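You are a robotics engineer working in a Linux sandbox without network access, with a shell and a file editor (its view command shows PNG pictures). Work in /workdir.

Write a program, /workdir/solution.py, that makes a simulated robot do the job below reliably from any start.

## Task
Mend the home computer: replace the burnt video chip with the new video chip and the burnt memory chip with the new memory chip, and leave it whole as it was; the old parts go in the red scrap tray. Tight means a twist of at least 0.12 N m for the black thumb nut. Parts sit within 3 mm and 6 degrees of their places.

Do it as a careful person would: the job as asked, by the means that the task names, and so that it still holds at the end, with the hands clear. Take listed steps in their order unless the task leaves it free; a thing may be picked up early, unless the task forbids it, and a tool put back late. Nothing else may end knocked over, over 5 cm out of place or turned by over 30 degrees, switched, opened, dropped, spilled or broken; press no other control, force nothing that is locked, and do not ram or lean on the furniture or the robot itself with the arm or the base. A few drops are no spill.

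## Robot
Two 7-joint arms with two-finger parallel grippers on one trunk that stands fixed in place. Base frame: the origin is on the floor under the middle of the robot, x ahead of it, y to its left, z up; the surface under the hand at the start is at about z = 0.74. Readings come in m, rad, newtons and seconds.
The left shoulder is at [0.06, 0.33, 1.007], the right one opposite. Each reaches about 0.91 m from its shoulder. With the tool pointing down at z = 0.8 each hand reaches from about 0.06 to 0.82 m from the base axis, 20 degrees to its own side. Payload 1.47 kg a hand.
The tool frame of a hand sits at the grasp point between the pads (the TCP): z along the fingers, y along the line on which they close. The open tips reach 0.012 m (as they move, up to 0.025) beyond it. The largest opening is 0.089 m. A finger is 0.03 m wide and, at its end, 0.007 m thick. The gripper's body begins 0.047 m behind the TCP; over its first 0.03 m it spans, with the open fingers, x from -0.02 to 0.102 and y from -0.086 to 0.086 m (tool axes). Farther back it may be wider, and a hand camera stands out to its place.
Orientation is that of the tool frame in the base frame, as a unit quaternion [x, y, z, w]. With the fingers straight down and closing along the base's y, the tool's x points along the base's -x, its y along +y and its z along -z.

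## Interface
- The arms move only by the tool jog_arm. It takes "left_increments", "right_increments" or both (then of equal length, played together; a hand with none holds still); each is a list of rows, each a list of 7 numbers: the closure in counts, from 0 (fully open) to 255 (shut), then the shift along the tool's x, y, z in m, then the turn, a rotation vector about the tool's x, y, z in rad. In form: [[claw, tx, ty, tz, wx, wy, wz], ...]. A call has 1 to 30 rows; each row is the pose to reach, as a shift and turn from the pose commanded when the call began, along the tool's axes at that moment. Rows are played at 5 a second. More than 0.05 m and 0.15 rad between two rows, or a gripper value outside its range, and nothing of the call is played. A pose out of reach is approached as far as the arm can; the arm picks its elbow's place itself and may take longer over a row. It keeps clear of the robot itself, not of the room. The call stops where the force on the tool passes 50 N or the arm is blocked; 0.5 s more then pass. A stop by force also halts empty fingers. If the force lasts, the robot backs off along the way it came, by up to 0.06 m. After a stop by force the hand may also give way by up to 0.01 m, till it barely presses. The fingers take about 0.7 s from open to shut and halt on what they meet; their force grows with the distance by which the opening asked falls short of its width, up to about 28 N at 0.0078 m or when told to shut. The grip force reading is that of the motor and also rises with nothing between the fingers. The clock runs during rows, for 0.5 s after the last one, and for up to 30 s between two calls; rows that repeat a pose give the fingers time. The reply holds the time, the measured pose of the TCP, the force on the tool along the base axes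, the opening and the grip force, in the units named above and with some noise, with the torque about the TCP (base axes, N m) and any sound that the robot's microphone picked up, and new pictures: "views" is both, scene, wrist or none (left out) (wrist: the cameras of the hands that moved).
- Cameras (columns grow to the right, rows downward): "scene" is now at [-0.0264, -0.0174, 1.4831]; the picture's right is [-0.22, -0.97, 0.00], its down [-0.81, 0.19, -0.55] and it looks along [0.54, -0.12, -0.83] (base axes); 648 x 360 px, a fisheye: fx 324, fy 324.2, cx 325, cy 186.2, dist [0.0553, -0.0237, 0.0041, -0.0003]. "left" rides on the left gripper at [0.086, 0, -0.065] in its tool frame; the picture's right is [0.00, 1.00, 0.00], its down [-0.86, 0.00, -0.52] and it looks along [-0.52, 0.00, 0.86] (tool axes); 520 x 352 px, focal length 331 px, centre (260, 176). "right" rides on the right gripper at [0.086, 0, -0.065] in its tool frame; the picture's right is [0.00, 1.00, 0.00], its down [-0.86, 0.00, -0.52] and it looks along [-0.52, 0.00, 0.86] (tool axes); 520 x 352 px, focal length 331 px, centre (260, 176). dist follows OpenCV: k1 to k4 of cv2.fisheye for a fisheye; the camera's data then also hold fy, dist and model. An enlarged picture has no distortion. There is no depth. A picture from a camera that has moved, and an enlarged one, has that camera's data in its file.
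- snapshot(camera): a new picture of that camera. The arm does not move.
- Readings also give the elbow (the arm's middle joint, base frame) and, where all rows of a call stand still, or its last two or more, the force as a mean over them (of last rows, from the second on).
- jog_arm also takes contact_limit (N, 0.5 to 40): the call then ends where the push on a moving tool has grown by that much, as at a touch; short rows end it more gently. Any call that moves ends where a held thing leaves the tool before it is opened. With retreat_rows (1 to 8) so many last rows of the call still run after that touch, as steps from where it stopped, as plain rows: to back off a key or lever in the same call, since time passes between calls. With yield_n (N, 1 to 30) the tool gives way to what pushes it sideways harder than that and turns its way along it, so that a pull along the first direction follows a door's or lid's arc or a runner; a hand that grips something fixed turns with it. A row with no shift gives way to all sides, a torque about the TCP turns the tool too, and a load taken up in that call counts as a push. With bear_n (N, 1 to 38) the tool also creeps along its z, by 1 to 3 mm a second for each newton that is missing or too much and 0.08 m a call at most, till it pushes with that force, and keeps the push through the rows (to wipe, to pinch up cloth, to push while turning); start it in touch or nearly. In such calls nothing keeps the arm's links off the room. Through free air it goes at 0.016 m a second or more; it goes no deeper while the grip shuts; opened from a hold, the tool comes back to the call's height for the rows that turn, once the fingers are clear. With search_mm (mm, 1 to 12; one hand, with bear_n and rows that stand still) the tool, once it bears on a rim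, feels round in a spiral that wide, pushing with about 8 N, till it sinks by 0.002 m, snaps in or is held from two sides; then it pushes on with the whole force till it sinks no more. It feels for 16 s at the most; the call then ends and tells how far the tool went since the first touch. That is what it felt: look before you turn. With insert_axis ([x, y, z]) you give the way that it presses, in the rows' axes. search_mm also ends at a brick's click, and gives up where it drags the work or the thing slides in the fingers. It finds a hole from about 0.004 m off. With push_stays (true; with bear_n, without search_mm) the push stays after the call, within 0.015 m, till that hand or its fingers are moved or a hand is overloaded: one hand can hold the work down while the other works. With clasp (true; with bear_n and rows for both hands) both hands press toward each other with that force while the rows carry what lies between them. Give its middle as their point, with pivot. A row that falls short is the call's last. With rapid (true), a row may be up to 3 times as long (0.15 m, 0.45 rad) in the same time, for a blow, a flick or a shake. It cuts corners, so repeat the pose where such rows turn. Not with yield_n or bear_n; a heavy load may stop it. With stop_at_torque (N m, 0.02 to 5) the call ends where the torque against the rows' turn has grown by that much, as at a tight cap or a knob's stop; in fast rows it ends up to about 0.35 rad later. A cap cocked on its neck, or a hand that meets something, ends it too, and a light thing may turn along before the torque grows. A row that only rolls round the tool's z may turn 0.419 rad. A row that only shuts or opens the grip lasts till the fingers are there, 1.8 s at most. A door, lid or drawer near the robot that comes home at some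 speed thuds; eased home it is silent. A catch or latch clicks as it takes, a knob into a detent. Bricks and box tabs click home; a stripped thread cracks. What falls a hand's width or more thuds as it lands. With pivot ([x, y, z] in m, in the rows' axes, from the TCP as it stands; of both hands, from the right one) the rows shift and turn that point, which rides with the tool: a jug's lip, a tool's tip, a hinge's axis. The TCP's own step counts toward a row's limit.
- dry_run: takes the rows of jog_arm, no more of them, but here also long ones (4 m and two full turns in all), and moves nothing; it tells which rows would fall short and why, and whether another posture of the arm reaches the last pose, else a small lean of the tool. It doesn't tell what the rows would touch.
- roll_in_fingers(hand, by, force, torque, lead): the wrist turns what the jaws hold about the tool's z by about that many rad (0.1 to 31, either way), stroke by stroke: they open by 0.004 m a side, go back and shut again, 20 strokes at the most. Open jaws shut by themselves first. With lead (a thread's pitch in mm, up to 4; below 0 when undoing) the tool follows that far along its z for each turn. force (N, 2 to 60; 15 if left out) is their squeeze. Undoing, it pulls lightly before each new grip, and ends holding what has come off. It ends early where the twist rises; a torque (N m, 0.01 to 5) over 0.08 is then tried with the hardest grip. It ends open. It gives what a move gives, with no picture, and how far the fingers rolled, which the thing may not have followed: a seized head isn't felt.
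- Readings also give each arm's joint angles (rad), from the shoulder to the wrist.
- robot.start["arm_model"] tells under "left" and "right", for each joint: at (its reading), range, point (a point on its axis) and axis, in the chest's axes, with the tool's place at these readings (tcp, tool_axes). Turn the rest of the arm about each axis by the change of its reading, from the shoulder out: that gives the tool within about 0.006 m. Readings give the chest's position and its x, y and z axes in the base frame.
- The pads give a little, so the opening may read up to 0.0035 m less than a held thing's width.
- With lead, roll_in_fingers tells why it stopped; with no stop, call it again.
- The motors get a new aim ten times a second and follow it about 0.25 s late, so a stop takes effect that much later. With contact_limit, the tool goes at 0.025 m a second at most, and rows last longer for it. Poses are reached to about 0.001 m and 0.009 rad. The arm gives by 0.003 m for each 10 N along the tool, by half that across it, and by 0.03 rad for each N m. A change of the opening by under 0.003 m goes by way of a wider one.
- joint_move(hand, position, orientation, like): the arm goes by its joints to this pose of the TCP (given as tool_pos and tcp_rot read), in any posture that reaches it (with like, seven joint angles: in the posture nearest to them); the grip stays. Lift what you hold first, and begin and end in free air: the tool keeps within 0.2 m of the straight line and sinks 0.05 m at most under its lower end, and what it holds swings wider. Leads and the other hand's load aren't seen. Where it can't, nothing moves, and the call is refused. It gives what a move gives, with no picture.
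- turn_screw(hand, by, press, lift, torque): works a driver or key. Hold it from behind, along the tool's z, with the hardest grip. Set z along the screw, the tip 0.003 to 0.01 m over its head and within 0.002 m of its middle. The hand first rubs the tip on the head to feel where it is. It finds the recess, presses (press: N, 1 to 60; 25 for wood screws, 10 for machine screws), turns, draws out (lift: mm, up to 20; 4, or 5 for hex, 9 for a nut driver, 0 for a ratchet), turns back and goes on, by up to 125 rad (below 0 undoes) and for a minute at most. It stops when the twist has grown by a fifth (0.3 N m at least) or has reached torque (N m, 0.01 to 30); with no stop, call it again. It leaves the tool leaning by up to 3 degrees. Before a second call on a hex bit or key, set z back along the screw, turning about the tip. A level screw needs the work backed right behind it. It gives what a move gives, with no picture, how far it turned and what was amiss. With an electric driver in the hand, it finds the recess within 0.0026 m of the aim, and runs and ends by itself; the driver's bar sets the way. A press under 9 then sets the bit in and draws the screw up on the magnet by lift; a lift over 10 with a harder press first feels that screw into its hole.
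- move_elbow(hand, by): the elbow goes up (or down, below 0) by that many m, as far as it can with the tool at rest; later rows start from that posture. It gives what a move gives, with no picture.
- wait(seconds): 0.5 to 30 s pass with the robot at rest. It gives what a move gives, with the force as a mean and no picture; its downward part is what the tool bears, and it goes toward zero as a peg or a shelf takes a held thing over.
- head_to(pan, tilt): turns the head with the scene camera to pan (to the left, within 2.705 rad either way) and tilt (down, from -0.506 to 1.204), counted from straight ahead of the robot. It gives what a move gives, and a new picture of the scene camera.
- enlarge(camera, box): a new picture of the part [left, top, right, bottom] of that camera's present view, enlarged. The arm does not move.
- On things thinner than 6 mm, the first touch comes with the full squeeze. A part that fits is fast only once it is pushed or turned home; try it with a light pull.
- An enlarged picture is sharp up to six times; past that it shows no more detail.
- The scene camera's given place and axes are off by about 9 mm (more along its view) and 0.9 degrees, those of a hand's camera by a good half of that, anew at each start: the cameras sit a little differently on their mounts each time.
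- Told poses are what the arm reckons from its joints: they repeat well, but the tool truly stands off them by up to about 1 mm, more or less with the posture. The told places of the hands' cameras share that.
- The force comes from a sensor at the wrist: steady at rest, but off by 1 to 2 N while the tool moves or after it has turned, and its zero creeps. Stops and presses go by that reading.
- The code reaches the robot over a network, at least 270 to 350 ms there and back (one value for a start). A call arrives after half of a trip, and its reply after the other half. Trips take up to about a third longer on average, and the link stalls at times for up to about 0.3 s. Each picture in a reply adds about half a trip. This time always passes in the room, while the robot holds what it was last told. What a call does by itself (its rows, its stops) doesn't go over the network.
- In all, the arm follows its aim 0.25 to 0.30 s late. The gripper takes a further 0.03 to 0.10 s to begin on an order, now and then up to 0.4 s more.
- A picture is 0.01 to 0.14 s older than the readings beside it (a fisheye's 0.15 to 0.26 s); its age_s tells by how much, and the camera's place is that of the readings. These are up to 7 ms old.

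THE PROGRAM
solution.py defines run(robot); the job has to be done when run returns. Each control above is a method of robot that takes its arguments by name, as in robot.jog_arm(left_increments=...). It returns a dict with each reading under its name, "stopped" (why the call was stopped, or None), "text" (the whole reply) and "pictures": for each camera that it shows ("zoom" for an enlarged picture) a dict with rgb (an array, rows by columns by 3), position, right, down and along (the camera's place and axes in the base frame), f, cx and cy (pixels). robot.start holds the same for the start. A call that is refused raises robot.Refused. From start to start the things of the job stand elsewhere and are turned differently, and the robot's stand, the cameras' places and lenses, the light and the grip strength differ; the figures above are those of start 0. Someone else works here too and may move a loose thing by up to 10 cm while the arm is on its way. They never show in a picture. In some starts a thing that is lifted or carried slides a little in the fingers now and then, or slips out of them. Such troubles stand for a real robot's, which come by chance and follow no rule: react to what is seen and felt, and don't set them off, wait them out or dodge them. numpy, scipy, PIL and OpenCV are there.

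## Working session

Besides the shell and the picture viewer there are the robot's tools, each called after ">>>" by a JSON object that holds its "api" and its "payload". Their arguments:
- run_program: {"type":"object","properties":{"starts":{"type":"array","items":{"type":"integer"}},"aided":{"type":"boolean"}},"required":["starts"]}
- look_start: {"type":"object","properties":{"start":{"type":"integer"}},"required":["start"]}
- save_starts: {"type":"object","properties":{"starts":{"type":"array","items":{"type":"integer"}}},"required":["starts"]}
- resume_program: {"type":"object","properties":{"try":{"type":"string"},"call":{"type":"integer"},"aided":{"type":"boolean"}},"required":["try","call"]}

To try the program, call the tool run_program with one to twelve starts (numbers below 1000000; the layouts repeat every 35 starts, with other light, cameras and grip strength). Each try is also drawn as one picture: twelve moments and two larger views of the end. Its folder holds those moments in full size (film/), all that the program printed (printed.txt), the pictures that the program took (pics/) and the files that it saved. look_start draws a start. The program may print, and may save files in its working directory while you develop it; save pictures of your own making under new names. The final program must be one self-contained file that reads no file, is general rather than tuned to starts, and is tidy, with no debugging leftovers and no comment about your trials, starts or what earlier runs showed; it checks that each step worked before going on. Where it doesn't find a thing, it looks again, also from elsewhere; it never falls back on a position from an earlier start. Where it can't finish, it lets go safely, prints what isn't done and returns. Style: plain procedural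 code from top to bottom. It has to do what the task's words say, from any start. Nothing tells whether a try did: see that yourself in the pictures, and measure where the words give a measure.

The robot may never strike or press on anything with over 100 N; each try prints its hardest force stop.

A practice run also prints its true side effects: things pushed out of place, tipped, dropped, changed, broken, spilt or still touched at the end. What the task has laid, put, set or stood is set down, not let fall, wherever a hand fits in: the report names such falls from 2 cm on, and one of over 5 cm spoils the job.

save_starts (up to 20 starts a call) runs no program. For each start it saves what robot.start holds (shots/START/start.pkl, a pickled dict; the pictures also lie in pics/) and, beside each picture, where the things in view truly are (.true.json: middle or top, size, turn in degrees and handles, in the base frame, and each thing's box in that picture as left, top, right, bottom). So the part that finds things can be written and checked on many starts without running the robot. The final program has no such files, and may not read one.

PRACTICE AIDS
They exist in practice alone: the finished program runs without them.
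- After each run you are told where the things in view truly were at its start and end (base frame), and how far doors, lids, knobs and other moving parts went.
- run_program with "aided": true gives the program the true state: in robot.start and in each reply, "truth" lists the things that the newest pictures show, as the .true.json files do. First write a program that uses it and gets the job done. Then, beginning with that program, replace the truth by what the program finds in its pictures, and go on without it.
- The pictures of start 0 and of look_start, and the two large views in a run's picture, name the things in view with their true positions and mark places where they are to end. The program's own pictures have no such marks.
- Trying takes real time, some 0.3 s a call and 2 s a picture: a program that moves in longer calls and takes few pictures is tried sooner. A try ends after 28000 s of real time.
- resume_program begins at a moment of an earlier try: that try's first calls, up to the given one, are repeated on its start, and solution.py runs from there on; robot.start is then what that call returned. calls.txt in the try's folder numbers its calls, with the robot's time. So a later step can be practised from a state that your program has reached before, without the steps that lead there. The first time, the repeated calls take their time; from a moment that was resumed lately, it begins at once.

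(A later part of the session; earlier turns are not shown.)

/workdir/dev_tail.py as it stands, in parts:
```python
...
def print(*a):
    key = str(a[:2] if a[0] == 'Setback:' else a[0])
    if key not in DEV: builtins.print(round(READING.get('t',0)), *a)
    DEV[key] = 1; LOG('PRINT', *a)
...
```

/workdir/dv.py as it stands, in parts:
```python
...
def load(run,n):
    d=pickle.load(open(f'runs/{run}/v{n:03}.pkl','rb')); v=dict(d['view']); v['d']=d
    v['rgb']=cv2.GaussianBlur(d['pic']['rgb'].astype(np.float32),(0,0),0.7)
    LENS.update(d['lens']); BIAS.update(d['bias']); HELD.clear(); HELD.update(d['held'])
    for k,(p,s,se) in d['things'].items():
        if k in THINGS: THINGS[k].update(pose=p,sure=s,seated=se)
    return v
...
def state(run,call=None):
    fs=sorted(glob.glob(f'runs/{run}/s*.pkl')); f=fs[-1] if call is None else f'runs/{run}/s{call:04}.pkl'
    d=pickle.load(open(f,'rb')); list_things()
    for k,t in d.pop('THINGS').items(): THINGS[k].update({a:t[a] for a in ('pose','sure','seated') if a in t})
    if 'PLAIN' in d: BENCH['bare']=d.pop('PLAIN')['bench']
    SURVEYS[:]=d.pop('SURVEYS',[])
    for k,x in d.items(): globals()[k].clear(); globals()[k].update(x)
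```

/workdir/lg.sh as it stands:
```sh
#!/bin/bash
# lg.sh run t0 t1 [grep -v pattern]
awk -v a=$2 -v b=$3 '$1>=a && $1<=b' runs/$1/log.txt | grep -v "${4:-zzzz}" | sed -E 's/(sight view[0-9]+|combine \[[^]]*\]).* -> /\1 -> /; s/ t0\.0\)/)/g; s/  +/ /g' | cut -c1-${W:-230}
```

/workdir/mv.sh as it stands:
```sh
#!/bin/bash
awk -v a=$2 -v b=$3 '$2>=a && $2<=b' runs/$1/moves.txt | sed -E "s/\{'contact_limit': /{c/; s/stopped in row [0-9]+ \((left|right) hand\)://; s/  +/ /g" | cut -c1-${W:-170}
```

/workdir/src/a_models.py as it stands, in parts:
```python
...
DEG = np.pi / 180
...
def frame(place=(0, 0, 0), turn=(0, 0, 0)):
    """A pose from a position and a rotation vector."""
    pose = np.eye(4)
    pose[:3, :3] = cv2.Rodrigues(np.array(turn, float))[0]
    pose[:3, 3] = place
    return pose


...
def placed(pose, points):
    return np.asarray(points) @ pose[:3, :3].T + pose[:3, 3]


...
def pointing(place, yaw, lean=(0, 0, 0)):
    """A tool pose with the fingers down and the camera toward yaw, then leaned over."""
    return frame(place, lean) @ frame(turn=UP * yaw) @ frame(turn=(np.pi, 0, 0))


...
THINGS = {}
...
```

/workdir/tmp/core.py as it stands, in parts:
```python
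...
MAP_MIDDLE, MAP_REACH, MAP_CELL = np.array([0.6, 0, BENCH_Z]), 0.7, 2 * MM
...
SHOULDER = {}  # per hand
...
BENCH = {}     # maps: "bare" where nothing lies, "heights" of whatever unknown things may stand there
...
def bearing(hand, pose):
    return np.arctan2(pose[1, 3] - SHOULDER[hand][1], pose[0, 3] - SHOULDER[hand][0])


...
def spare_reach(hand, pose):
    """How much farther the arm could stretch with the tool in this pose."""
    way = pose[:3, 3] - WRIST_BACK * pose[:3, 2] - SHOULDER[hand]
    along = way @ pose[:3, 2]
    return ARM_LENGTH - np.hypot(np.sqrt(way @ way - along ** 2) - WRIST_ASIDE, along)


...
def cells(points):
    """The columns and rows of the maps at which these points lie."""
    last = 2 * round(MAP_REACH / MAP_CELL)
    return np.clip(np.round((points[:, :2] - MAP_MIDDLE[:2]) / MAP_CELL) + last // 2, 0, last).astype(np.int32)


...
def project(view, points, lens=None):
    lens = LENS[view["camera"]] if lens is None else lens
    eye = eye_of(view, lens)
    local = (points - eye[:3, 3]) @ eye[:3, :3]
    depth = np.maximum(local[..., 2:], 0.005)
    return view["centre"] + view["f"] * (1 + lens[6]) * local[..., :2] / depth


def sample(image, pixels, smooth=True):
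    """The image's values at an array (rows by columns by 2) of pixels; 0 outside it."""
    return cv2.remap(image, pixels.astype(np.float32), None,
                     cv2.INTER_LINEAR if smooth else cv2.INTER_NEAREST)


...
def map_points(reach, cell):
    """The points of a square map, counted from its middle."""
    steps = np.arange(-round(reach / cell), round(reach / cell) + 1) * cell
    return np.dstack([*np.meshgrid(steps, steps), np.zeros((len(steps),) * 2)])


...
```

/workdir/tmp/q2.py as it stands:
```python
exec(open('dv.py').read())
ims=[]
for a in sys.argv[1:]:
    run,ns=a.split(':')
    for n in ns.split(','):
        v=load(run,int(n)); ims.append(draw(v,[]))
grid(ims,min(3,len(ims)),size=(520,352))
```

View /workdir/tmp/b.png

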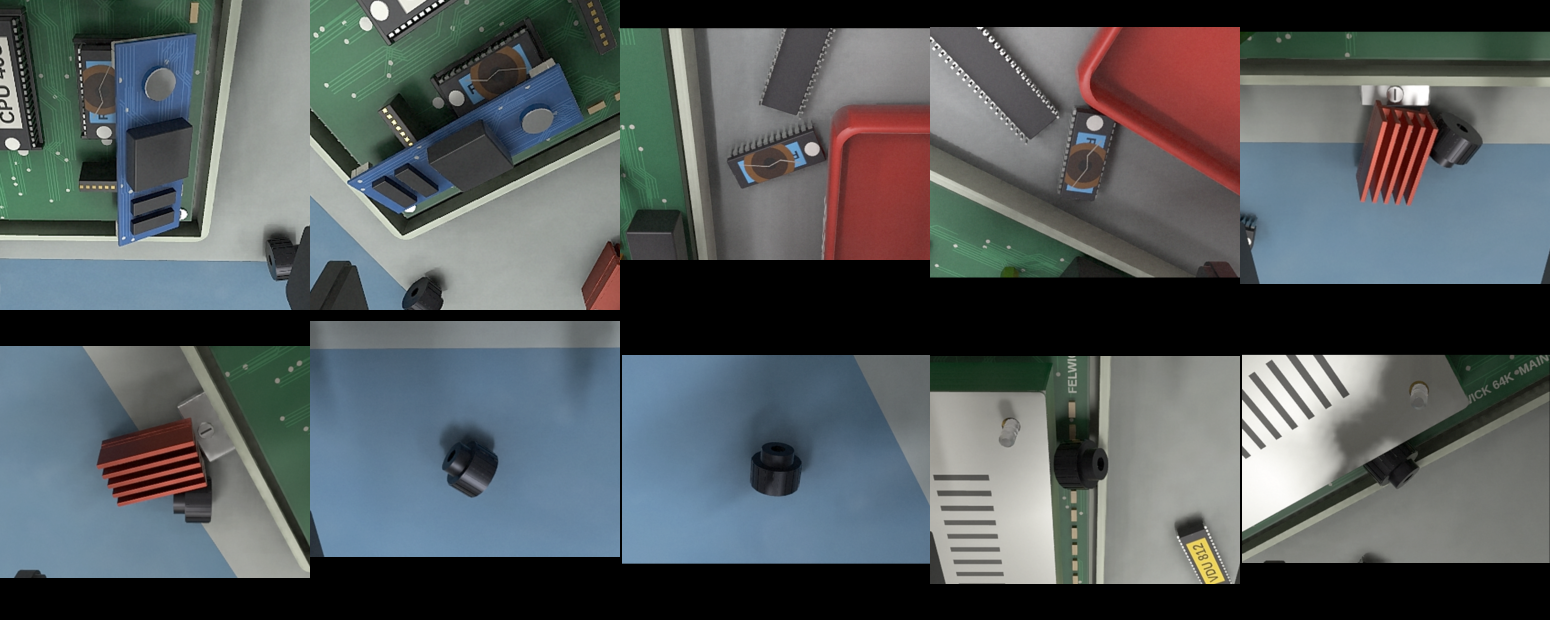

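>>> {"api": "run_program", "payload": {"starts": [37,38,39,40,42,43,44,46,48,49,50,51], "aided": true}}

```text
start 37: the program ran to its end; ended at 2051 s after 1005 calls; force stops 0; side effects: none; picture: runs/020_start37/film.png
truly, at the start (base frame, m): tin shield middle [0.615, 0.018, 0.777], turned -90.0 degrees; new video chip middle [0.834, 0.099, 0.748], turned -119.0 degrees; new memory chip middle [0.753, 0.054, 0.745], turned -127.0 degrees; sound chip middle [0.577, -0.096, 0.758], turned -90.0 degrees; system chip middle [0.613, -0.096, 0.758], turned -90.0 degrees; black thumb nut middle [0.663, 0.08, 0.791], turned -90.0 degrees; black thumb nut middle [0.663, -0.044, 0.791], turned -90.0 degrees; black thumb nut middle [0.567, -0.044, 0.791], turned -90.0 degrees; scrap top [0.79, -0.085, 0.744], turned -90.0 degrees; control panel middle [0.64, -0.285, 0.753], turned 0.0 degrees; panel rest middle [0.64, -0.285, 0.746], turned 0.0 degrees
truly, at the end (base frame, m): tin shield middle [0.615, 0.018, 0.777], turned -90.0 degrees; sound chip middle [0.577, -0.096, 0.758], turned -90.0 degrees; system chip middle [0.613, -0.096, 0.758], turned -90.0 degrees; black thumb nut middle [0.663, 0.08, 0.791], turned 64.0 degrees; black thumb nut middle [0.663, -0.044, 0.791], turned -46.0 degrees; black thumb nut middle [0.567, -0.044, 0.791], turned 179.0 degrees; burnt video chip middle [0.792, -0.101, 0.749], turned -120.0 degrees; scrap top [0.79, -0.085, 0.744], turned -90.0 degrees; yellow cloth middle [0.613, 0.555, 0.76], its own corners [[0.509, 0.598, 0.75], [0.551, 0.516, 0.741], [0.666, 0.466, 0.741], [0.635, 0.623, 0.742]], 23% lying open; arcade stick case middle [0.615, -0.53, 0.771], turned -90.0 degrees; thumb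 nut middle [0.775, -0.585, 0.748], turned 90.0 degrees; thumb nut middle [0.775, -0.64, 0.748], turned 90.0 degrees; encoder board middle [0.775, -0.505, 0.745], turned -90.0 degrees; folded black t-shirt middle [0.442, 0.84, 0.775], turned -89.0 degrees; sticker box middle [0.765, 0.76, 0.755], turned -95.0 degrees; lever unit middle [0.775, -0.405, 0.781], turned -90.0 degrees
199 Setback: the far left nut slipped out of the fingers
328 Setback: the far right nut slipped out of the fingers
636 Setback: the new video chip slipped out of the fingers
972 Setback: the new video chip needs a better grip
1235 Setback: the heat sink slipped out of the fingers
1366 Setback: the burnt memory chip slipped out of the fingers
1529 Setback: the new memory chip slipped out of the fingers
2050 Both chips are replaced and the computer is shut again.

start 38: the program ran to its end; ended at 572 s after 194 calls; force stops 0; side effects: none; picture: runs/020_start38/film.png
truly, at the start (base frame, m): tin shield middle [0.565, 0.018, 0.777], turned -90.0 degrees; new video chip middle [0.696, 0.074, 0.748], turned 123.0 degrees; new memory chip middle [0.385, -0.014, 0.745], turned 155.0 degrees; sound chip middle [0.527, -0.096, 0.758], turned -90.0 degrees; system chip middle [0.563, -0.096, 0.758], turned -90.0 degrees; black thumb nut middle [0.613, 0.08, 0.791], turned -90.0 degrees; black thumb nut middle [0.613, -0.044, 0.791], turned -90.0 degrees; black thumb nut middle [0.517, -0.044, 0.791], turned -90.0 degrees; scrap top [0.74, -0.085, 0.744], turned -90.0 degrees; control panel middle [0.59, -0.285, 0.753], turned 0.0 degrees; panel rest middle [0.59, -0.285, 0.746], turned 0.0 degrees; chip pad middle [0.75, 0.069, 0.744], turned -81.0 degrees; red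 scrap tray middle [0.74, -0.085, 0.751], turned -90.0 degrees
truly, at the end (base frame, m): tin shield middle [0.546, 0.08, 0.789], turned -102.0 degrees; new video chip middle [0.696, 0.074, 0.748], turned 123.0 degrees; new memory chip middle [0.385, -0.014, 0.745], turned 155.0 degrees; sound chip middle [0.527, -0.096, 0.758], turned -90.0 degrees; system chip middle [0.563, -0.096, 0.758], turned -90.0 degrees; heat sink middle [0.601, 0.022, 0.767], turned -90.0 degrees; clock board middle [0.53, 0.024, 0.769], turned -90.0 degrees; black thumb nut middle [0.419, -0.133, 0.748], turned -82.0 degrees; black thumb nut middle [0.412, 0.059, 0.748], turned -138.0 degrees; burnt video chip middle [0.601, 0.022, 0.758], turned -90.0 degrees; scrap top [0.74, -0.085, 0.744], turned -90.0 degrees; yellow cloth middle [0.563, 0.555, 0.76], its own corners [[0.459, 0.598, 0.75], [0.501, 0.516, 0.741], [0.616, 0.466, 0.741], [0.585, 0.623, 0.742]], 23% lying open; arcade stick case middle [0.565, -0.53, 0.771], turned -90.0 degrees; thumb nut middle [0.725, -0.585, 0.748], turned 90.0 degrees; thumb nut middle [0.725, -0.64, 0.748], turned 90.0 degrees; encoder board middle [0.725, -0.505, 0.745], turned -90.0 degrees
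400 Setback: the shield slipped out of the fingers
412 Setback: no grip reaches the shield
537 Setback: no grip reaches the heat sink
572 Not done: take off the shield

start 39: the program ran to its end; ended at 1545 s after 737 calls; force stops 0; side effects: none; picture: runs/020_start39/film.png
truly, at the start (base frame, m): tin shield middle [0.615, 0.068, 0.777], turned -90.0 degrees; new video chip middle [0.698, 0.203, 0.745], turned -132.0 degrees; new memory chip middle [0.494, 0.096, 0.745], turned -22.0 degrees; sound chip middle [0.577, -0.046, 0.758], turned -90.0 degrees; system chip middle [0.613, -0.046, 0.758], turned -90.0 degrees; black thumb nut middle [0.663, 0.13, 0.791], turned -90.0 degrees; black thumb nut middle [0.663, 0.006, 0.791], turned -90.0 degrees; black thumb nut middle [0.567, 0.006, 0.791], turned -90.0 degrees; scrap top [0.79, -0.035, 0.744], turned -90.0 degrees; control panel middle [0.64, -0.235, 0.753], turned 0.0 degrees; panel rest middle [0.64, -0.235, 0.746], turned 0.0 degrees
truly, at the end (base frame, m): tin shield middle [0.597, 0.157, 0.782], turned -89.0 degrees; processor chip middle [0.616, 0.072, 0.758], turned -90.0 degrees; new memory chip middle [0.58, 0.074, 0.758], turned -90.0 degrees; sound chip middle [0.577, -0.046, 0.758], turned -90.0 degrees; system chip middle [0.613, -0.046, 0.758], turned -90.0 degrees; heat sink middle [0.651, 0.072, 0.767], turned -90.0 degrees; clock board middle [0.58, 0.074, 0.769], turned -90.0 degrees; black thumb nut middle [0.634, 0.248, 0.748], turned -80.0 degrees; black thumb nut middle [0.47, 0.022, 0.748], turned -42.0 degrees; black thumb nut middle [0.461, -0.038, 0.748], turned -99.0 degrees; scrap top [0.79, -0.035, 0.744], turned -90.0 degrees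; yellow cloth middle [0.613, 0.605, 0.76], its own corners [[0.509, 0.648, 0.75], [0.551, 0.566, 0.741], [0.666, 0.516, 0.741], [0.635, 0.673, 0.742]], 23% lying open; arcade stick case middle [0.615, -0.48, 0.771], turned -90.0 degrees; thumb nut middle [0.775, -0.59, 0.748], turned 90.0 degrees; thumb nut middle [0.775, -0.535, 0.748], turned 90.0 degrees; encoder board middle [0.775, -0.455, 0.745], turned -90.0 degrees
544 Setback: the new video chip slipped out of the fingers
752 Setback: the fingers met something on their way to the new video chip
1108 Setback: the clock board slipped out of the fingers
1289 Setback: the new memory chip slipped out of the fingers
1411 Setback: the shield slipped out of the fingers
1422 Setback: no grip reaches the shield
1545 Not done: fit the shield

start 40: the program ran to its end; ended at 831 s after 366 calls; force stops 0; side effects: none; picture: runs/020_start40/film.png
truly, at the start (base frame, m): tin shield middle [0.565, -0.032, 0.777], turned -90.0 degrees; new video chip middle [0.679, 0.104, 0.745], turned 103.0 degrees; new memory chip middle [0.643, -0.226, 0.745], turned 152.0 degrees; sound chip middle [0.527, -0.146, 0.758], turned -90.0 degrees; system chip middle [0.563, -0.146, 0.758], turned -90.0 degrees; black thumb nut middle [0.613, 0.03, 0.791], turned -90.0 degrees; black thumb nut middle [0.613, -0.094, 0.791], turned -90.0 degrees; black thumb nut middle [0.517, -0.094, 0.791], turned -90.0 degrees; scrap top [0.74, -0.135, 0.744], turned -90.0 degrees; control panel middle [0.59, -0.335, 0.753], turned 0.0 degrees; panel rest middle [0.59, -0.335, 0.746], turned 0.0 degrees
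truly, at the end (base frame, m): tin shield middle [0.474, 0.206, 0.764], turned -90.0 degrees; new video chip middle [0.601, -0.028, 0.758], turned -90.0 degrees; processor chip middle [0.566, -0.028, 0.758], turned -90.0 degrees; new memory chip middle [0.643, -0.226, 0.745], turned 152.0 degrees; sound chip middle [0.527, -0.146, 0.758], turned -90.0 degrees; system chip middle [0.563, -0.146, 0.758], turned -90.0 degrees; heat sink middle [0.601, -0.028, 0.767], turned -90.0 degrees; clock board middle [0.544, -0.026, 0.767], turned -90.0 degrees; black thumb nut middle [0.42, -0.094, 0.748], turned 52.0 degrees; black thumb nut middle [0.413, -0.034, 0.748], turned 144.0 degrees; burnt video chip middle [0.74, -0.108, 0.749], turned -135.0 degrees; burnt memory chip middle [0.53, -0.026, 0.758], turned -90.0 degrees; scrap top [0.74, -0.135, 0.744], turned -90.0 degrees; arcade stick case middle [0.565, -0.58, 0.771], turned -90.0 degrees; yellow cloth middle [0.563, 0.505, 0.76], its own corners [[0.459, 0.548, 0.75], [0.501, 0.466, 0.741], [0.616, 0.416, 0.741], [0.585, 0.573, 0.742]], 23% lying open; encoder board middle [0.725, -0.555, 0.745], turned -90.0 degrees
570 Setback: the new video chip slipped out of the fingers
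668 Setback: the clock board slipped out of the fingers
678 Setback: no grip reaches the clock board
796 Setback: no grip reaches the burnt memory chip
831 Not done: take off the clock board

start 42: the program ran to its end; ended at 2943 s after 1195 calls; force stops 0; side effects: none; picture: runs/020_start42/film.png
truly, at the start (base frame, m): tin shield middle [0.665, 0.018, 0.777], turned -90.0 degrees; new video chip middle [0.789, 0.132, 0.745], turned 32.0 degrees; new memory chip middle [0.6, 0.15, 0.745], turned 76.0 degrees; sound chip middle [0.627, -0.096, 0.758], turned -90.0 degrees; system chip middle [0.663, -0.096, 0.758], turned -90.0 degrees; black thumb nut middle [0.713, 0.08, 0.791], turned -90.0 degrees; black thumb nut middle [0.713, -0.044, 0.791], turned -90.0 degrees; black thumb nut middle [0.617, -0.044, 0.791], turned -90.0 degrees; scrap top [0.84, -0.085, 0.744], turned -90.0 degrees; control panel middle [0.69, -0.285, 0.753], turned 0.0 degrees; panel rest middle [0.69, -0.285, 0.746], turned 0.0 degrees
truly, at the end (base frame, m): tin shield middle [0.47, 0.256, 0.764], turned -90.0 degrees; processor chip middle [0.666, 0.022, 0.758], turned -90.0 degrees; new memory chip middle [0.63, 0.024, 0.758], turned -90.0 degrees; sound chip middle [0.627, -0.096, 0.758], turned -90.0 degrees; system chip middle [0.663, -0.096, 0.758], turned -90.0 degrees; heat sink middle [0.701, 0.022, 0.767], turned -90.0 degrees; clock board middle [0.59, 0.027, 0.765], turned -51.0 degrees; black thumb nut middle [0.712, 0.199, 0.748], turned 20.0 degrees; black thumb nut middle [0.517, 0.032, 0.748], turned -125.0 degrees; black thumb nut middle [0.512, -0.119, 0.748], turned 144.0 degrees; scrap top [0.84, -0.085, 0.744], turned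 -90.0 degrees; yellow cloth middle [0.663, 0.555, 0.76], its own corners [[0.559, 0.598, 0.75], [0.601, 0.516, 0.741], [0.716, 0.466, 0.741], [0.685, 0.623, 0.742]], 23% lying open; arcade stick case middle [0.665, -0.53, 0.771], turned -90.0 degrees; folded black t-shirt middle [0.492, 0.841, 0.775], turned -89.0 degrees; stall tray middle [0.555, 0.845, 0.754], turned -90.0 degrees; encoder board middle [0.825, -0.505, 0.745], turned -90.0 degrees
300 Setback: the far right nut slipped out of the fingers
563 Setback: the burnt video chip slipped out of the fingers
831 Setback: the burnt memory chip slipped out of the fingers
994 Setback: the clock board slipped out of the fingers
1389 Setback: the clock board is nowhere to be seen
2943 Not done: fit the clock board

start 43: the program ran to its end; ended at 1519 s after 666 calls; force stops 0; side effects: none; picture: runs/020_start43/film.png
truly, at the start (base frame, m): tin shield middle [0.565, 0.118, 0.777], turned -90.0 degrees; new video chip middle [0.788, 0.218, 0.745], turned -140.0 degrees; new memory chip middle [0.697, 0.109, 0.748], turned -164.0 degrees; sound chip middle [0.527, 0.004, 0.758], turned -90.0 degrees; system chip middle [0.563, 0.004, 0.758], turned -90.0 degrees; black thumb nut middle [0.613, 0.18, 0.791], turned -90.0 degrees; black thumb nut middle [0.613, 0.056, 0.791], turned -90.0 degrees; black thumb nut middle [0.517, 0.056, 0.791], turned -90.0 degrees; scrap top [0.74, 0.015, 0.744], turned -90.0 degrees; control panel middle [0.59, -0.185, 0.753], turned 0.0 degrees; panel rest middle [0.59, -0.185, 0.746], turned 0.0 degrees; arcade stick case middle [0.565, -0.43, 0.771], turned -90.0 degrees; lever unit middle [0.725, -0.305, 0.781], turned -90.0 degrees;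 dust washer middle [0.76, -0.225, 0.751], turned 90.0 degrees; washer stand middle [0.76, -0.225, 0.747], turned 90.0 degrees; red scrap tray middle [0.74, 0.015, 0.751], turned -90.0 degrees
truly, at the end (base frame, m): tin shield middle [0.475, 0.053, 0.784], turned -85.0 degrees; new video chip middle [0.601, 0.122, 0.758], turned -90.0 degrees; processor chip middle [0.566, 0.122, 0.758], turned -90.0 degrees; new memory chip middle [0.697, 0.109, 0.748], turned -164.0 degrees; sound chip middle [0.527, 0.004, 0.758], turned -90.0 degrees; system chip middle [0.563, 0.004, 0.758], turned -90.0 degrees; heat sink middle [0.601, 0.122, 0.767], turned 90.0 degrees; clock board middle [0.53, 0.124, 0.769], turned -90.0 degrees; black thumb nut middle [0.411, 0.071, 0.749], turned -63.0 degrees; black thumb nut middle [0.412, 0.012, 0.748], turned -100.0 degrees; burnt video chip middle [0.742, 0.032, 0.749], turned -30.0 degrees; scrap top [0.74, 0.015, 0.744], turned -90.0 degrees; yellow cloth middle [0.563, 0.655, 0.76], its own corners [[0.459, 0.698, 0.75], [0.501, 0.616, 0.741], [0.616, 0.566, 0.741], [0.585, 0.723, 0.742]], 23% lying open; arcade stick case middle [0.565, -0.43, 0.771], turned -90.0 degrees; thumb nut middle [0.725, -0.54, 0.748], turned 90.0 degrees; ball top middle [0.785, -0.53, 0.756], turned 90.0 degrees
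194 Setback: the far left nut slipped out of the fingers
458 Setback: the shield slipped out of the fingers
473 Setback: no grip reaches the shield
647 Setback: the heat sink slipped out of the fingers
808 Setback: the new video chip slipped out of the fingers
1092 Setback: the new video chip needs a better grip
1481 Setback: no grip reaches the clock board
1519 Not done: take off the shield

start 44: the program ran to its end; ended at 3779 s after 1505 calls; force stops 0; side effects: none; picture: runs/020_start44/film.png
truly, at the start (base frame, m): tin shield middle [0.615, -0.032, 0.777], turned -90.0 degrees; new video chip middle [0.82, -0.016, 0.748], turned -89.0 degrees; new memory chip middle [0.719, 0.172, 0.745], turned -60.0 degrees; sound chip middle [0.577, -0.146, 0.758], turned -90.0 degrees; system chip middle [0.613, -0.146, 0.758], turned -90.0 degrees; black thumb nut middle [0.663, 0.03, 0.791], turned -90.0 degrees; black thumb nut middle [0.663, -0.094, 0.791], turned -90.0 degrees; black thumb nut middle [0.567, -0.094, 0.791], turned -90.0 degrees; scrap top [0.79, -0.135, 0.744], turned -90.0 degrees; control panel middle [0.64, -0.335, 0.753], turned 0.0 degrees; panel rest middle [0.64, -0.335, 0.746], turned 0.0 degrees
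truly, at the end (base frame, m): tin shield middle [0.5, 0.27, 0.764], turned -89.0 degrees; processor chip middle [0.616, -0.028, 0.758], turned -90.0 degrees; heat sink middle [0.651, -0.028, 0.767], turned -89.0 degrees; clock board middle [0.555, -0.018, 0.766], turned -95.0 degrees; black thumb nut middle [0.587, 0.149, 0.748], turned -141.0 degrees; burnt video chip middle [0.791, -0.153, 0.749], turned -150.0 degrees; scrap top [0.79, -0.135, 0.744], turned -90.0 degrees; arcade stick case middle [0.615, -0.58, 0.771], turned -90.0 degrees; yellow cloth middle [0.613, 0.505, 0.76], its own corners [[0.509, 0.548, 0.75], [0.551, 0.466, 0.741], [0.666, 0.416, 0.741], [0.635, 0.573, 0.742]], 23% lying open; encoder board middle [0.775, -0.555, 0.745], turned -90.0 degrees; thumb nut middle [0.775, -0.635, 0.748], turned 90.0 degrees; stall tray middle [0.505, 0.795, 0.754], turned -90.0 degrees; folded black t-shirt middle [0.452, 0.795, 0.754], turned -91.0 degrees; sticker box middle [0.765, 0.71, 0.755], turned -95.0 degrees; thumb nut middle [0.775, -0.69, 0.748], turned 90.0 degrees; lever unit middle [0.775, -0.455, 0.781], turned -90.0 degrees
783 Setback: the fingers missed the new video chip
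1215 Setback: the new video chip slipped out of the fingers
1534 Setback: the clock board slipped out of the fingers
1858 Setback: the clock board is nowhere to be seen
3779 Not done: fit the clock board

start 46: the program ran to its end; ended at 2444 s after 1202 calls; force stops 0; side effects: none; picture: runs/020_start46/film.png
truly, at the start (base frame, m): tin shield middle [0.665, 0.118, 0.777], turned -90.0 degrees; new video chip middle [0.808, 0.184, 0.752], turned 56.0 degrees; new memory chip middle [0.788, 0.312, 0.745], turned 3.0 degrees; sound chip middle [0.627, 0.004, 0.758], turned -90.0 degrees; system chip middle [0.663, 0.004, 0.758], turned -90.0 degrees; black thumb nut middle [0.713, 0.056, 0.791], turned -90.0 degrees; black thumb nut middle [0.617, 0.056, 0.791], turned -90.0 degrees; scrap top [0.84, 0.015, 0.744], turned -90.0 degrees; yellow cloth middle [0.663, 0.655, 0.76], its own corners [[0.559, 0.698, 0.75], [0.601, 0.616, 0.741], [0.716, 0.566, 0.741], [0.685, 0.723, 0.742]], 23% lying open
truly, at the end (base frame, m): tin shield middle [0.666, 0.118, 0.777], turned -90.0 degrees; sound chip middle [0.627, 0.004, 0.758], turned -90.0 degrees; system chip middle [0.663, 0.004, 0.758], turned -90.0 degrees; black thumb nut middle [0.713, 0.056, 0.791], turned -156.0 degrees; black thumb nut middle [0.617, 0.056, 0.791], turned 162.0 degrees; scrap top [0.84, 0.015, 0.744], turned -90.0 degrees; yellow cloth middle [0.663, 0.655, 0.76], its own corners [[0.559, 0.698, 0.75], [0.601, 0.616, 0.741], [0.716, 0.566, 0.741], [0.685, 0.723, 0.742]], 23% lying open; arcade stick case middle [0.665, -0.43, 0.771], turned -90.0 degrees; encoder board middle [0.825, -0.405, 0.745], turned -90.0 degrees; ball top middle [0.885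, -0.53, 0.756], turned 90.0 degrees; folded black t-shirt middle [0.492, 0.941, 0.775], turned -89.0 degrees; folded black t-shirt middle [0.502, 0.945, 0.754], turned -91.0 degrees; stall tray middle [0.555, 0.945, 0.754], turned -90.0 degrees; lever unit middle [0.825, -0.305, 0.781], turned -90.0 degrees; sticker box middle [0.815, 0.86, 0.755], turned -95.0 degrees
281 Setback: the far right nut slipped out of the fingers
580 Setback: the burnt video chip slipped out of the fingers
868 Setback: the heat sink slipped out of the fingers
1084 Setback: the heat sink needs a better grip
1407 Setback: the new memory chip slipped out of the fingers
1459 Setback: the fingers met something on their way to the new memory chip
1743 Setback: the new memory chip needs a better grip
1838 Setback: the clock board slipped out of the fingers
1966 Setback: the shield slipped out of the fingers
2030 Setback: the far left nut slipped out of the fingers
2444 Both chips are replaced and the computer is shut again.

start 48: the program ran to its end; ended at 2945 s after 1444 calls; force stops 0; side effects: none; picture: runs/020_start48/film.png
truly, at the start (base frame, m): tin shield middle [0.615, 0.018, 0.777], turned -90.0 degrees; new video chip middle [0.709, 0.185, 0.745], turned -149.0 degrees; new memory chip middle [0.83, 0.082, 0.751], turned 12.0 degrees; sound chip middle [0.577, -0.096, 0.758], turned -90.0 degrees; system chip middle [0.613, -0.096, 0.758], turned -90.0 degrees; black thumb nut middle [0.663, 0.08, 0.791], turned -90.0 degrees; black thumb nut middle [0.663, -0.044, 0.791], turned -90.0 degrees; black thumb nut middle [0.567, -0.044, 0.791], turned -90.0 degrees; scrap top [0.784, -0.069, 0.744], turned 38.0 degrees; control panel middle [0.64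, -0.285, 0.753], turned 0.0 degrees; panel rest middle [0.64, -0.285, 0.746], turned 0.0 degrees
truly, at the end (base frame, m): tin shield middle [0.46, 0.255, 0.764], turned -90.0 degrees; processor chip middle [0.616, 0.022, 0.758], turned -90.0 degrees; new memory chip middle [0.356, -0.074, 0.745], turned 152.0 degrees; sound chip middle [0.577, -0.096, 0.758], turned -90.0 degrees; system chip middle [0.613, -0.096, 0.758], turned -90.0 degrees; heat sink middle [0.651, 0.022, 0.767], turned -90.0 degrees; clock board middle [0.385, 0.024, 0.747], turned -90.0 degrees; black thumb nut middle [0.467, -0.148, 0.748], turned -38.0 degrees; black thumb nut middle [0.46, 0.03, 0.748], turned 56.0 degrees; burnt video chip middle [0.769, -0.079, 0.749], turned -149.0 degrees; scrap top [0.784, -0.069, 0.744], turned 38.0 degrees; yellow cloth middle [0.613, 0.555, 0.76], its own corners [[0.509, 0.598, 0.75], [0.551, 0.516, 0.741], [0.666, 0.466, 0.741], [0.635, 0.623, 0.742]], 23% lying open; arcade stick case middle [0.615, -0.53, 0.771], turned -90.0 degrees; thumb nut middle [0.775, -0.585, 0.748], turned 90.0 degrees; thumb nut middle [0.775, -0.64, 0.748], turned 90.0 degrees; encoder board middle [0.775, -0.505, 0.745], turned -90.0 degrees
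290 Setback: the far right nut slipped out of the fingers
742 Setback: the burnt memory chip slipped out of the fingers
966 Setback: the new memory chip slipped out of the fingers
1260 Setback: the new memory chip needs a better grip
2945 Not done: fit the new memory chip

start 49: the program ran to its end; ended at 1634 s after 814 calls; force stops 0; side effects: none; picture: runs/020_start49/film.png
truly, at the start (base frame, m): tin shield middle [0.615, 0.018, 0.777], turned -90.0 degrees; new video chip middle [0.694, 0.201, 0.745], turned -136.0 degrees; new memory chip middle [0.699, -0.185, 0.745], turned -175.0 degrees; sound chip middle [0.577, -0.096, 0.758], turned -90.0 degrees; system chip middle [0.613, -0.096, 0.758], turned -90.0 degrees; black thumb nut middle [0.663, 0.08, 0.791], turned -90.0 degrees; black thumb nut middle [0.663, -0.044, 0.791], turned -90.0 degrees; black thumb nut middle [0.567, -0.044, 0.791], turned -90.0 degrees; scrap top [0.79, -0.085, 0.744], turned -90.0 degrees; control panel middle [0.64, -0.285, 0.753], turned 0.0 degrees; panel rest middle [0.64, -0.285, 0.746], turned 0.0 degrees
truly, at the end (base frame, m): tin shield middle [0.615, 0.019, 0.777], turned -90.0 degrees; new memory chip middle [0.58, 0.024, 0.758], turned -90.0 degrees; sound chip middle [0.577, -0.096, 0.758], turned -90.0 degrees; system chip middle [0.613, -0.096, 0.758], turned -90.0 degrees; black thumb nut middle [0.663, -0.044, 0.791], turned -112.0 degrees; black thumb nut middle [0.567, -0.044, 0.791], turned 90.0 degrees; burnt video chip middle [0.79, -0.077, 0.749], turned -85.0 degrees; scrap top [0.79, -0.086, 0.744], turned -90.0 degrees; yellow cloth middle [0.613, 0.555, 0.76], its own corners [[0.509, 0.598, 0.75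], [0.551, 0.516, 0.741], [0.666, 0.466, 0.741], [0.635, 0.623, 0.742]], 23% lying open; arcade stick case middle [0.615, -0.53, 0.771], turned -90.0 degrees; thumb nut middle [0.775, -0.585, 0.748], turned 90.0 degrees; thumb nut middle [0.775, -0.64, 0.748], turned 90.0 degrees; encoder board middle [0.775, -0.505, 0.745], turned -90.0 degrees; lever unit middle [0.775, -0.405, 0.781], turned -90.0 degrees; sticker box middle [0.765, 0.76, 0.755], turned -95.0 degrees; stall tray middle [0.505, 0.845, 0.754], turned -90.0 degrees
287 Setback: the far right nut slipped out of the fingers
436 Setback: the near nut slipped out of the fingers
453 Setback: the fingers met something on their way to the near nut
583 Setback: the burnt video chip slipped out of the fingers
755 Setback: the new video chip slipped out of the fingers
1137 Setback: the clock board slipped out of the fingers
1634 Both chips are replaced and the computer is shut again.

start 50: the program ran to its end; ended at 6721 s after 2461 calls; force stops 0; side effects: none; picture: runs/020_start50/film.png
truly, at the start (base frame, m): tin shield middle [0.665, 0.068, 0.777], turned -90.0 degrees; new video chip middle [0.9, 0.196, 0.745], turned 149.0 degrees; new memory chip middle [0.705, 0.281, 0.745], turned -123.0 degrees; sound chip middle [0.627, -0.046, 0.758], turned -90.0 degrees; system chip middle [0.663, -0.046, 0.758], turned -90.0 degrees; black thumb nut middle [0.713, 0.13, 0.791], turned -90.0 degrees; black thumb nut middle [0.713, 0.006, 0.791], turned -90.0 degrees; black thumb nut middle [0.617, 0.006, 0.791], turned -90.0 degrees; scrap top [0.838, -0.019, 0.744], turned -170.0 degrees
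truly, at the end (base frame, m): tin shield middle [0.515, 0.305, 0.764], turned -90.0 degrees; processor chip middle [0.666, 0.072, 0.758], turned -90.0 degrees; new memory chip middle [0.705, 0.281, 0.745], turned -123.0 degrees; heat sink middle [0.461, 0.058, 0.749], turned -90.0 degrees; clock board middle [0.63, 0.074, 0.769], turned -90.0 degrees; black thumb nut middle [0.621, 0.249, 0.748], turned -89.0 degrees; scrap top [0.838, -0.019, 0.744], turned -170.0 degrees; yellow cloth middle [0.663, 0.605, 0.76], its own corners [[0.559, 0.648, 0.75], [0.601, 0.566, 0.741], [0.716, 0.516, 0.741], [0.685, 0.673, 0.742]], 23% lying open; arcade stick case middle [0.665, -0.48, 0.771], turned -90.0 degrees; encoder board middle [0.825, -0.455, 0.745], turned -90.0 degrees; folded black t-shirt middle [0.492, 0.891, 0.775], turned -89.0 degrees; stall tray middle [0.555, 0.895, 0.754], turned -90.0 degrees; folded black t-shirt middle [0.502, 0.895, 0.754], turned -91.0 degrees; ball top middle [0.885, -0.58, 0.756], turned 90.0 degrees; sticker box middle [0.815, 0.81, 0.755], turned -95.0 degrees; lever unit middle [0.825, -0.355, 0.781], turned -90.0 degrees
430 Setback: the heat sink slipped out of the fingers
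477 Setback: the fingers met something on their way to the heat sink
1344 Setback: the new video chip is nowhere to be seen
6721 Not done: fit the new video chip

start 51: the program ran to its end; ended at 2678 s after 1414 calls; force stops 0; side effects: none; picture: runs/020_start51/film.png
truly, at the start (base frame, m): tin shield middle [0.665, -0.032, 0.777], turned -90.0 degrees; new video chip middle [0.741, 0.084, 0.745], turned 152.0 degrees; new memory chip middle [0.534, 0.039, 0.745], turned -134.0 degrees; sound chip middle [0.627, -0.146, 0.758], turned -90.0 degrees; system chip middle [0.663, -0.146, 0.758], turned -90.0 degrees; black thumb nut middle [0.713, 0.03, 0.791], turned -90.0 degrees; black thumb nut middle [0.713, -0.094, 0.791], turned -90.0 degrees; black thumb nut middle [0.617, -0.094, 0.791], turned -90.0 degrees; scrap top [0.857, -0.113, 0.744], turned -16.0 degrees; control panel middle [0.69, -0.335, 0.753], turned 0.0 degrees; panel rest middle [0.69, -0.335, 0.746], turned 0.0 degrees
truly, at the end (base frame, m): tin shield middle [0.666, -0.031, 0.777], turned -90.0 degrees; new memory chip middle [0.63, -0.026, 0.758], turned -90.0 degrees; sound chip middle [0.627, -0.146, 0.758], turned -90.0 degrees; system chip middle [0.663, -0.146, 0.758], turned -90.0 degrees; black thumb nut middle [0.713, 0.03, 0.791], turned -118.0 degrees; black thumb nut middle [0.713, -0.094, 0.791], turned -177.0 degrees; black thumb nut middle [0.617, -0.094, 0.791], turned -84.0 degrees; burnt video chip middle [0.833, -0.129, 0.749], turned 141.0 degrees; scrap top [0.857, -0.113, 0.744], turned -16.0 degrees; arcade stick case middle [0.665, -0.58, 0.771], turned -90.0 degrees; yellow cloth middle [0.663, 0.505, 0.76], its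 own corners [[0.559, 0.548, 0.75], [0.601, 0.466, 0.741], [0.716, 0.416, 0.741], [0.685, 0.573, 0.742]], 23% lying open; folded black t-shirt middle [0.492, 0.791, 0.775], turned -89.0 degrees; stall tray middle [0.555, 0.795, 0.754], turned -90.0 degrees; folded black t-shirt middle [0.502, 0.795, 0.754], turned -91.0 degrees; encoder board middle [0.825, -0.555, 0.745], turned -90.0 degrees; control panel middle [0.69, -0.335, 0.753], turned 0.0 degrees
217 Setback: the far left nut slipped out of the fingers
295 Setback: the fingers met something on their way to the far left nut
590 Setback: the heat sink slipped out of the fingers
679 Setback: the burnt video chip slipped out of the fingers
704 Setback: no grip reaches the burnt video chip
854 Setback: the new video chip slipped out of the fingers
950 Setback: the new video chip needs a better grip
1457 Setback: the fingers missed the new memory chip
1637 Setback: the clock board slipped out of the fingers
1988 Setback: the shield slipped out of the fingers
2266 Setback: the far right nut slipped out of the fingers
2412 Setback: the near nut slipped out of the fingers
2678 Not done: scrap the burnt video chip
```

```bash
cd /workdir; grep "get_bearings.*->" runs/020_start50/log.txt | cut -c1-400; W=220 ./lg.sh 020_start50 640 1345 "sight\|combine" | grep -A100 "fit new video" | sed 's/T\[\[.*//' | head -40
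```

```text
  93.0  get_bearings  -> None scrap tray(830.4 -15.7 740.0 y-170.0 t0.0) chip pad(834.4 108.3 740.0 y-87.5 t0.0) new video chip(885.4 196.3 740.0 y150.0 t0.0) new memory chip(694.8 278.6 740.0 y-122.5 t0.0){'left': array([ 0. ,  0. , -0.8]), 'right': array([-0.3,  0.4, -0.6]), 'scene': array([ 9. ,  3.3, -0. ])} 
1344.5 >>> fit new video chip call 539 real 1990
```

```bash
cd /workdir && W=220 ./lg.sh 020_start50 560 1345 | grep -A100 "fit new video" | sed 's/T\[\[.*//' | head -24;  ./lg.sh 020_start50 640 1345 | grep -E "candidates|changes" | head -20
```

```text
 586.9 >>> fit new video chip call 255 real 803
 595.8 sight view33 -> (878.8 206.9 742.1 y-89.7 t35.7) sup 0.34 like 0.28 
 595.8 examine new video chip (885.4 196.3 740.0 y150.0) False -> None 
 619.5 combine_pins [view34 view35 view36] [..] (865.8 172.2 744.5 y66.0 t90.0) -> [-0.5099 (865.6 166.9 738.9 y71.4 t87.5)] cpu3.6
 619.5 combine_pins [view34 view35 view36] [..] (865.2 173.4 744.5 y60.0 t90.0) -> [-0.5091 (866.2 167.9 735.8 y68.8 t86.8)] cpu4.1
 619.5 combine_pins [view34 view35 view36] [..] (878.8 164.5 746.7 y114.0 t-60.0) -> [-0.5532 (870.8 148.6 749.5 y102.3 t104.8)] cpu3.8
 619.5 examine_pins new video chip (885.4 196.3 740.0 y150.0) -> None cpu13.3
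 642.9 changes view37 new video chip -> [(879.3 193.1 740.0 y0.0) (698.2 71.6 756.0 y0.0) (450.1 52.6 752.0 y0.0)] 
 642.9 candidates [view38 view39] new video chip False -> [(297.0 -75.1 740.0 y-87.5) (297.0 -109.1 740.0 y-87.5)] cpu2.4
 653.8 sight view40 -> (868.2 209.8 748.3 y90.7 t73.1) sup 0.51 like 0.18 
 663.5 sight view41 -> (871.2 210.6 755.1 y90.1 t95.4) sup 0.50 like 0.19 
 663.5 combine [view40 view41] -> (870.5 212.2 734.1 y90.3 t92.8) 0.39/0.15 0.51/0.18 
 663.5 examine new video chip (879.3 193.1 740.0 y0.0) False -> None cpu3.5
 688.3 combine_pins [view42 view43 view44] [..] (865.5 170.8 744.5 y66.0 t90.0) -> [-0.5048 (867.3 166.9 730.9 y71.4 t87.4)] cpu3.3
 688.3 combine_pins [view42 view43 view44] [..] (859.5 169.9 744.5 y60.0 t90.0) -> [-0.5059 (865.7 165.6 728.7 y68.2 t86.3)] cpu3.7
 688.3 combine_pins [view42 view43 view44] [..] (870.7 167.0 744.5 y72.0 t90.0) -> [-0.5116 (868.3 168.9 735.6 y71.2 t86.3)] cpu3.8
 688.3 examine_pins new video chip (879.3 193.1 740.0 y0.0) -> None cpu12.6
 707.4 sight view45 -> (665.1 72.1 753.4 y-90.6 t1.7) sup 1.00 like 0.49 
 712.9 sight view46 -> (664.7 72.1 753.2 y-89.6 t1.9) sup 1.00 like 0.49 
 712.9 combine [view45 view46] -> (664.7 72.1 753.1 y-89.7 t1.8) 1.00/0.49 1.00/0.49 
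 712.9 examine new video chip (698.2 71.6 756.0 y0.0) False -> None cpu3.4
 730.6 combine_pins [view47 view48 view49] [..] (701.8 71.0 765.0 y96.0) -> [0.1272 (701.5 72.3 757.0 y89.8 t-18.4)] cpu3.3
 730.6 combine_pins [view47 view48 view49] [..] (702.2 70.7 765.0 y84.0) -> [0.1325 (703.1 71.0 760.6 y86.1 t-29.2)] cpu3.6
 730.6 combine_pins [view47 view48 view49] [..] (700.5 70.5 765.0 y102.0) -> [0.1165 (701.1 72.4 756.4 y92.7 t-20.9)] cpu3.8
 642.9 changes view37 new video chip -> [(879.3 193.1 740.0 y0.0) (698.2 71.6 756.0 y0.0) (450.1 52.6 752.0 y0.0)] 
 642.9 candidates [view38 view39] new video chip False -> [(297.0 -75.1 740.0 y-87.5) (297.0 -109.1 740.0 y-87.5)] cpu2.4
 879.9 candidates [view64] new video chip True -> [..] cpu18.5
 902.3 candidates [view65] new video chip True -> [(754.2 16.7 755.9 y108.0 t-30.0) (821.9 67.1 743.9 y177.5 t29.0) (793.0 0.2 740.0 y-5.0)] cpu17.6
1010.6 candidates [view75] new video chip True -> [(702.6 76.7 756.5 y90.0) (514.8 253.2 743.9 y0.0 t29.0) (611.8 150.2 743.9 y-180.0 t29.0) (671.8 150.2 743.9 y0.0 t29.0)] cpu15.9
1115.8 candidates [view86] new video chip True -> [..] cpu17.6
1137.6 candidates [view87] new video chip True -> [..] cpu15.3
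1161.3 candidates [view88] new video chip True -> [(856.4 -261.0 755.9 y12.0 t-30.0) (810.2 -273.1 756.5 y102.0) (778.0 -158.7 743.9 y0.0 t29.0) (748.0 -157.7 743.9 y0.0 t29.0)] cpu15.0
1258.8 candidates [view98] new video chip True -> [(662.2 -37.9 752.0 y90.0 t90.0) (623.3 -157.7 743.9 y0.0 t29.0) (728.3 -157.7 743.9 y0.0 t29.0) (655.3 -157.7 743.9 y0.0 t29.0)] cpu16.7
```

```bash
cd /workdir && python3 tmp/q2.py 020_start50:33,34,40,64,38,87; ./mv.sh 020_start50 586 597
```

```text
256 589.5 l 1 0 (789.1 -17.8 826.8 y46.3 t-22.0) F [0.0, 0.1, 0.1] Mz -0.01 op 0.0888 0.0 j 0.5 1.2 -0.1 0.6 0.1 0.9 1.2 
257 593.3 l 14 0 (864.4 199.6 827.3 y-62.5 t-24.7) F [-0.1, 0.2, -0.4] Mz -0.02 op 0.0888 0.0 j 0.1 1.2 0.2 0.7 -0.2 0.8 -0.8 
258 594.4 l 1 0 (865.9 198.6 806.3 y-62.6 t-25.0) F [-0.2, -0.1, 1.6] Mz 0.0 op 0.0888 0.2 j 0.1 1.3 0.2 0.7 -0.2 0.8 -0.8 
```

View /workdir/tmp/a.png

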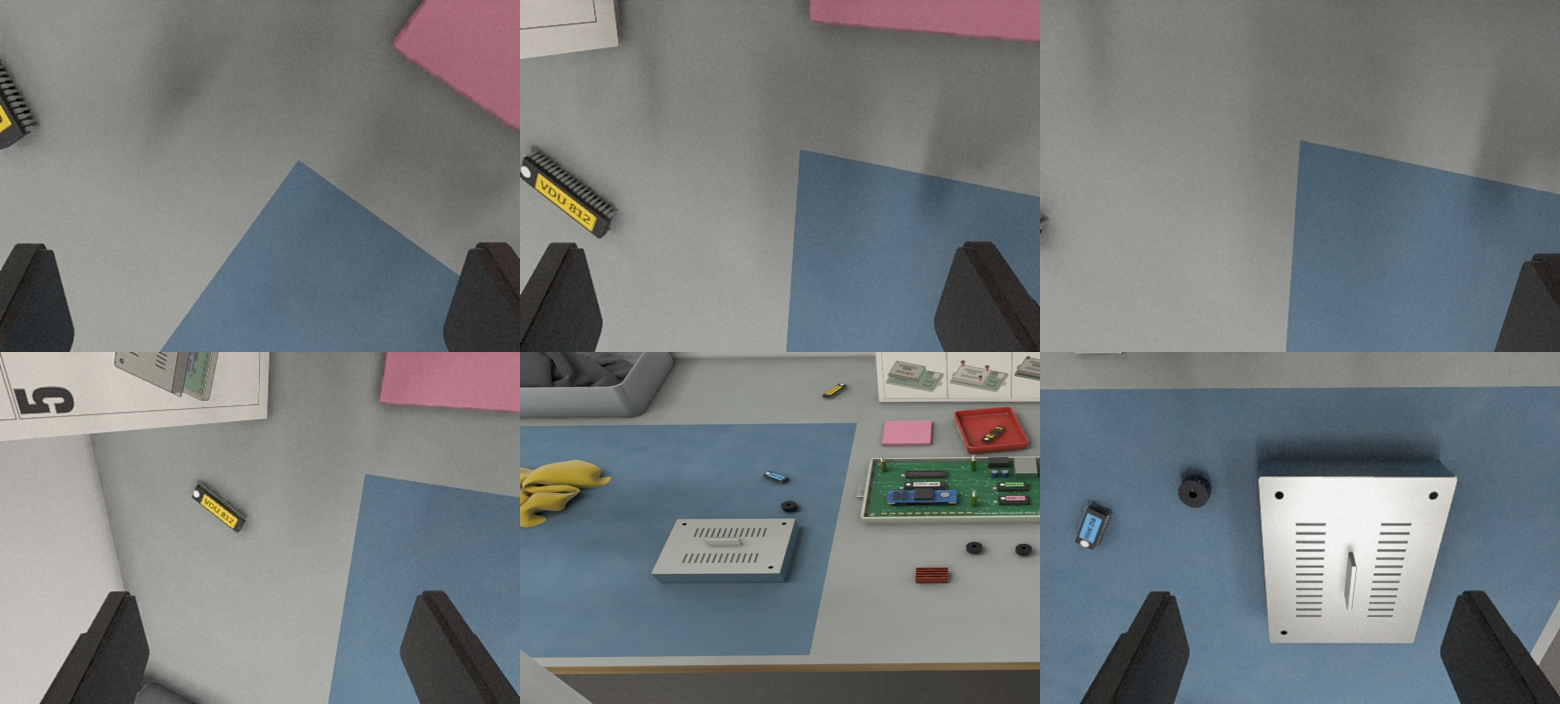

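```bash
cd /workdir && cat > tmp/o7.py <<'E'
exec(open('dv.py').read())
state('020_start50'); v=load('020_start50',64)
print([t for t in v['d']['truth'] if 'video' in t['name']])
v=load('020_start50',37)
for t in v['d']['truth']:
    if 'centre' in t and t['centre'][0]>0.75: print(t['name'],t['centre'],t.get('size'),t.get('yaw'))
p=np.array([t for t in v['d']['truth'] if 'new video' in t['name']][0]['centre'])
print(SHOULDER)
for l in range(0,91,10):
    b=bearing('left',frame(p)); ax=np.array([np.sin(b),-np.cos(b),0])
    tool=pointing(p,0,ax*l*DEG)@frame((0,0,-0.018)); print(l,round(spare_reach('left',tool),3),end='; ')
pix=project(v,placed(frame(MAP_MIDDLE),map_points(MAP_REACH,MAP_CELL)))
im=sample(v['rgb'],pix)[:,:,::-1].astype('u1').copy()
c=THINGS['computer']['pose'][:3,3]
for d in np.arange(-.6,.61,.1):
    q=cells(np.array([c+[d,d,0]]))[0]; cv2.line(im,(q[0],0),(q[0],700),(0,255,255),1); cv2.line(im,(0,q[1]),(700,q[1]),(0,255,255),1)
im2=im.copy(); im2[BENCH['bare']>0,1]=255; im2[BENCH['heights']>0.75,2]=255
cv2.imwrite('tmp/a.png',np.hstack([np.rot90(i)[:,::-1] for i in (im,im2)]))
E
python3 tmp/o7.py
```

```text
[{'name': 'new video chip', 'centre': [0.992, 0.231, 0.745], 'size': [0.051, 0.016, 0.009], 'yaw': 153.0, 'tilt': 0, 'foot_top_z': [0.74, 0.749]}]
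new video chip [0.992, 0.231, 0.745] [0.051, 0.016, 0.009] 153.0
burnt video chip [0.826, -0.024, 0.749] [0.051, 0.016, 0.009] -29.0
{'left': array([0.06, 0.33, 1.01]), 'right': array([ 0.06, -0.33,  1.01])}
0 -0.216; 10 -0.172; 20 -0.131; 30 -0.097; 40 -0.072; 50 -0.057; 60 -0.053; 70 -0.06; 80 -0.059; 90 -0.053; 
```

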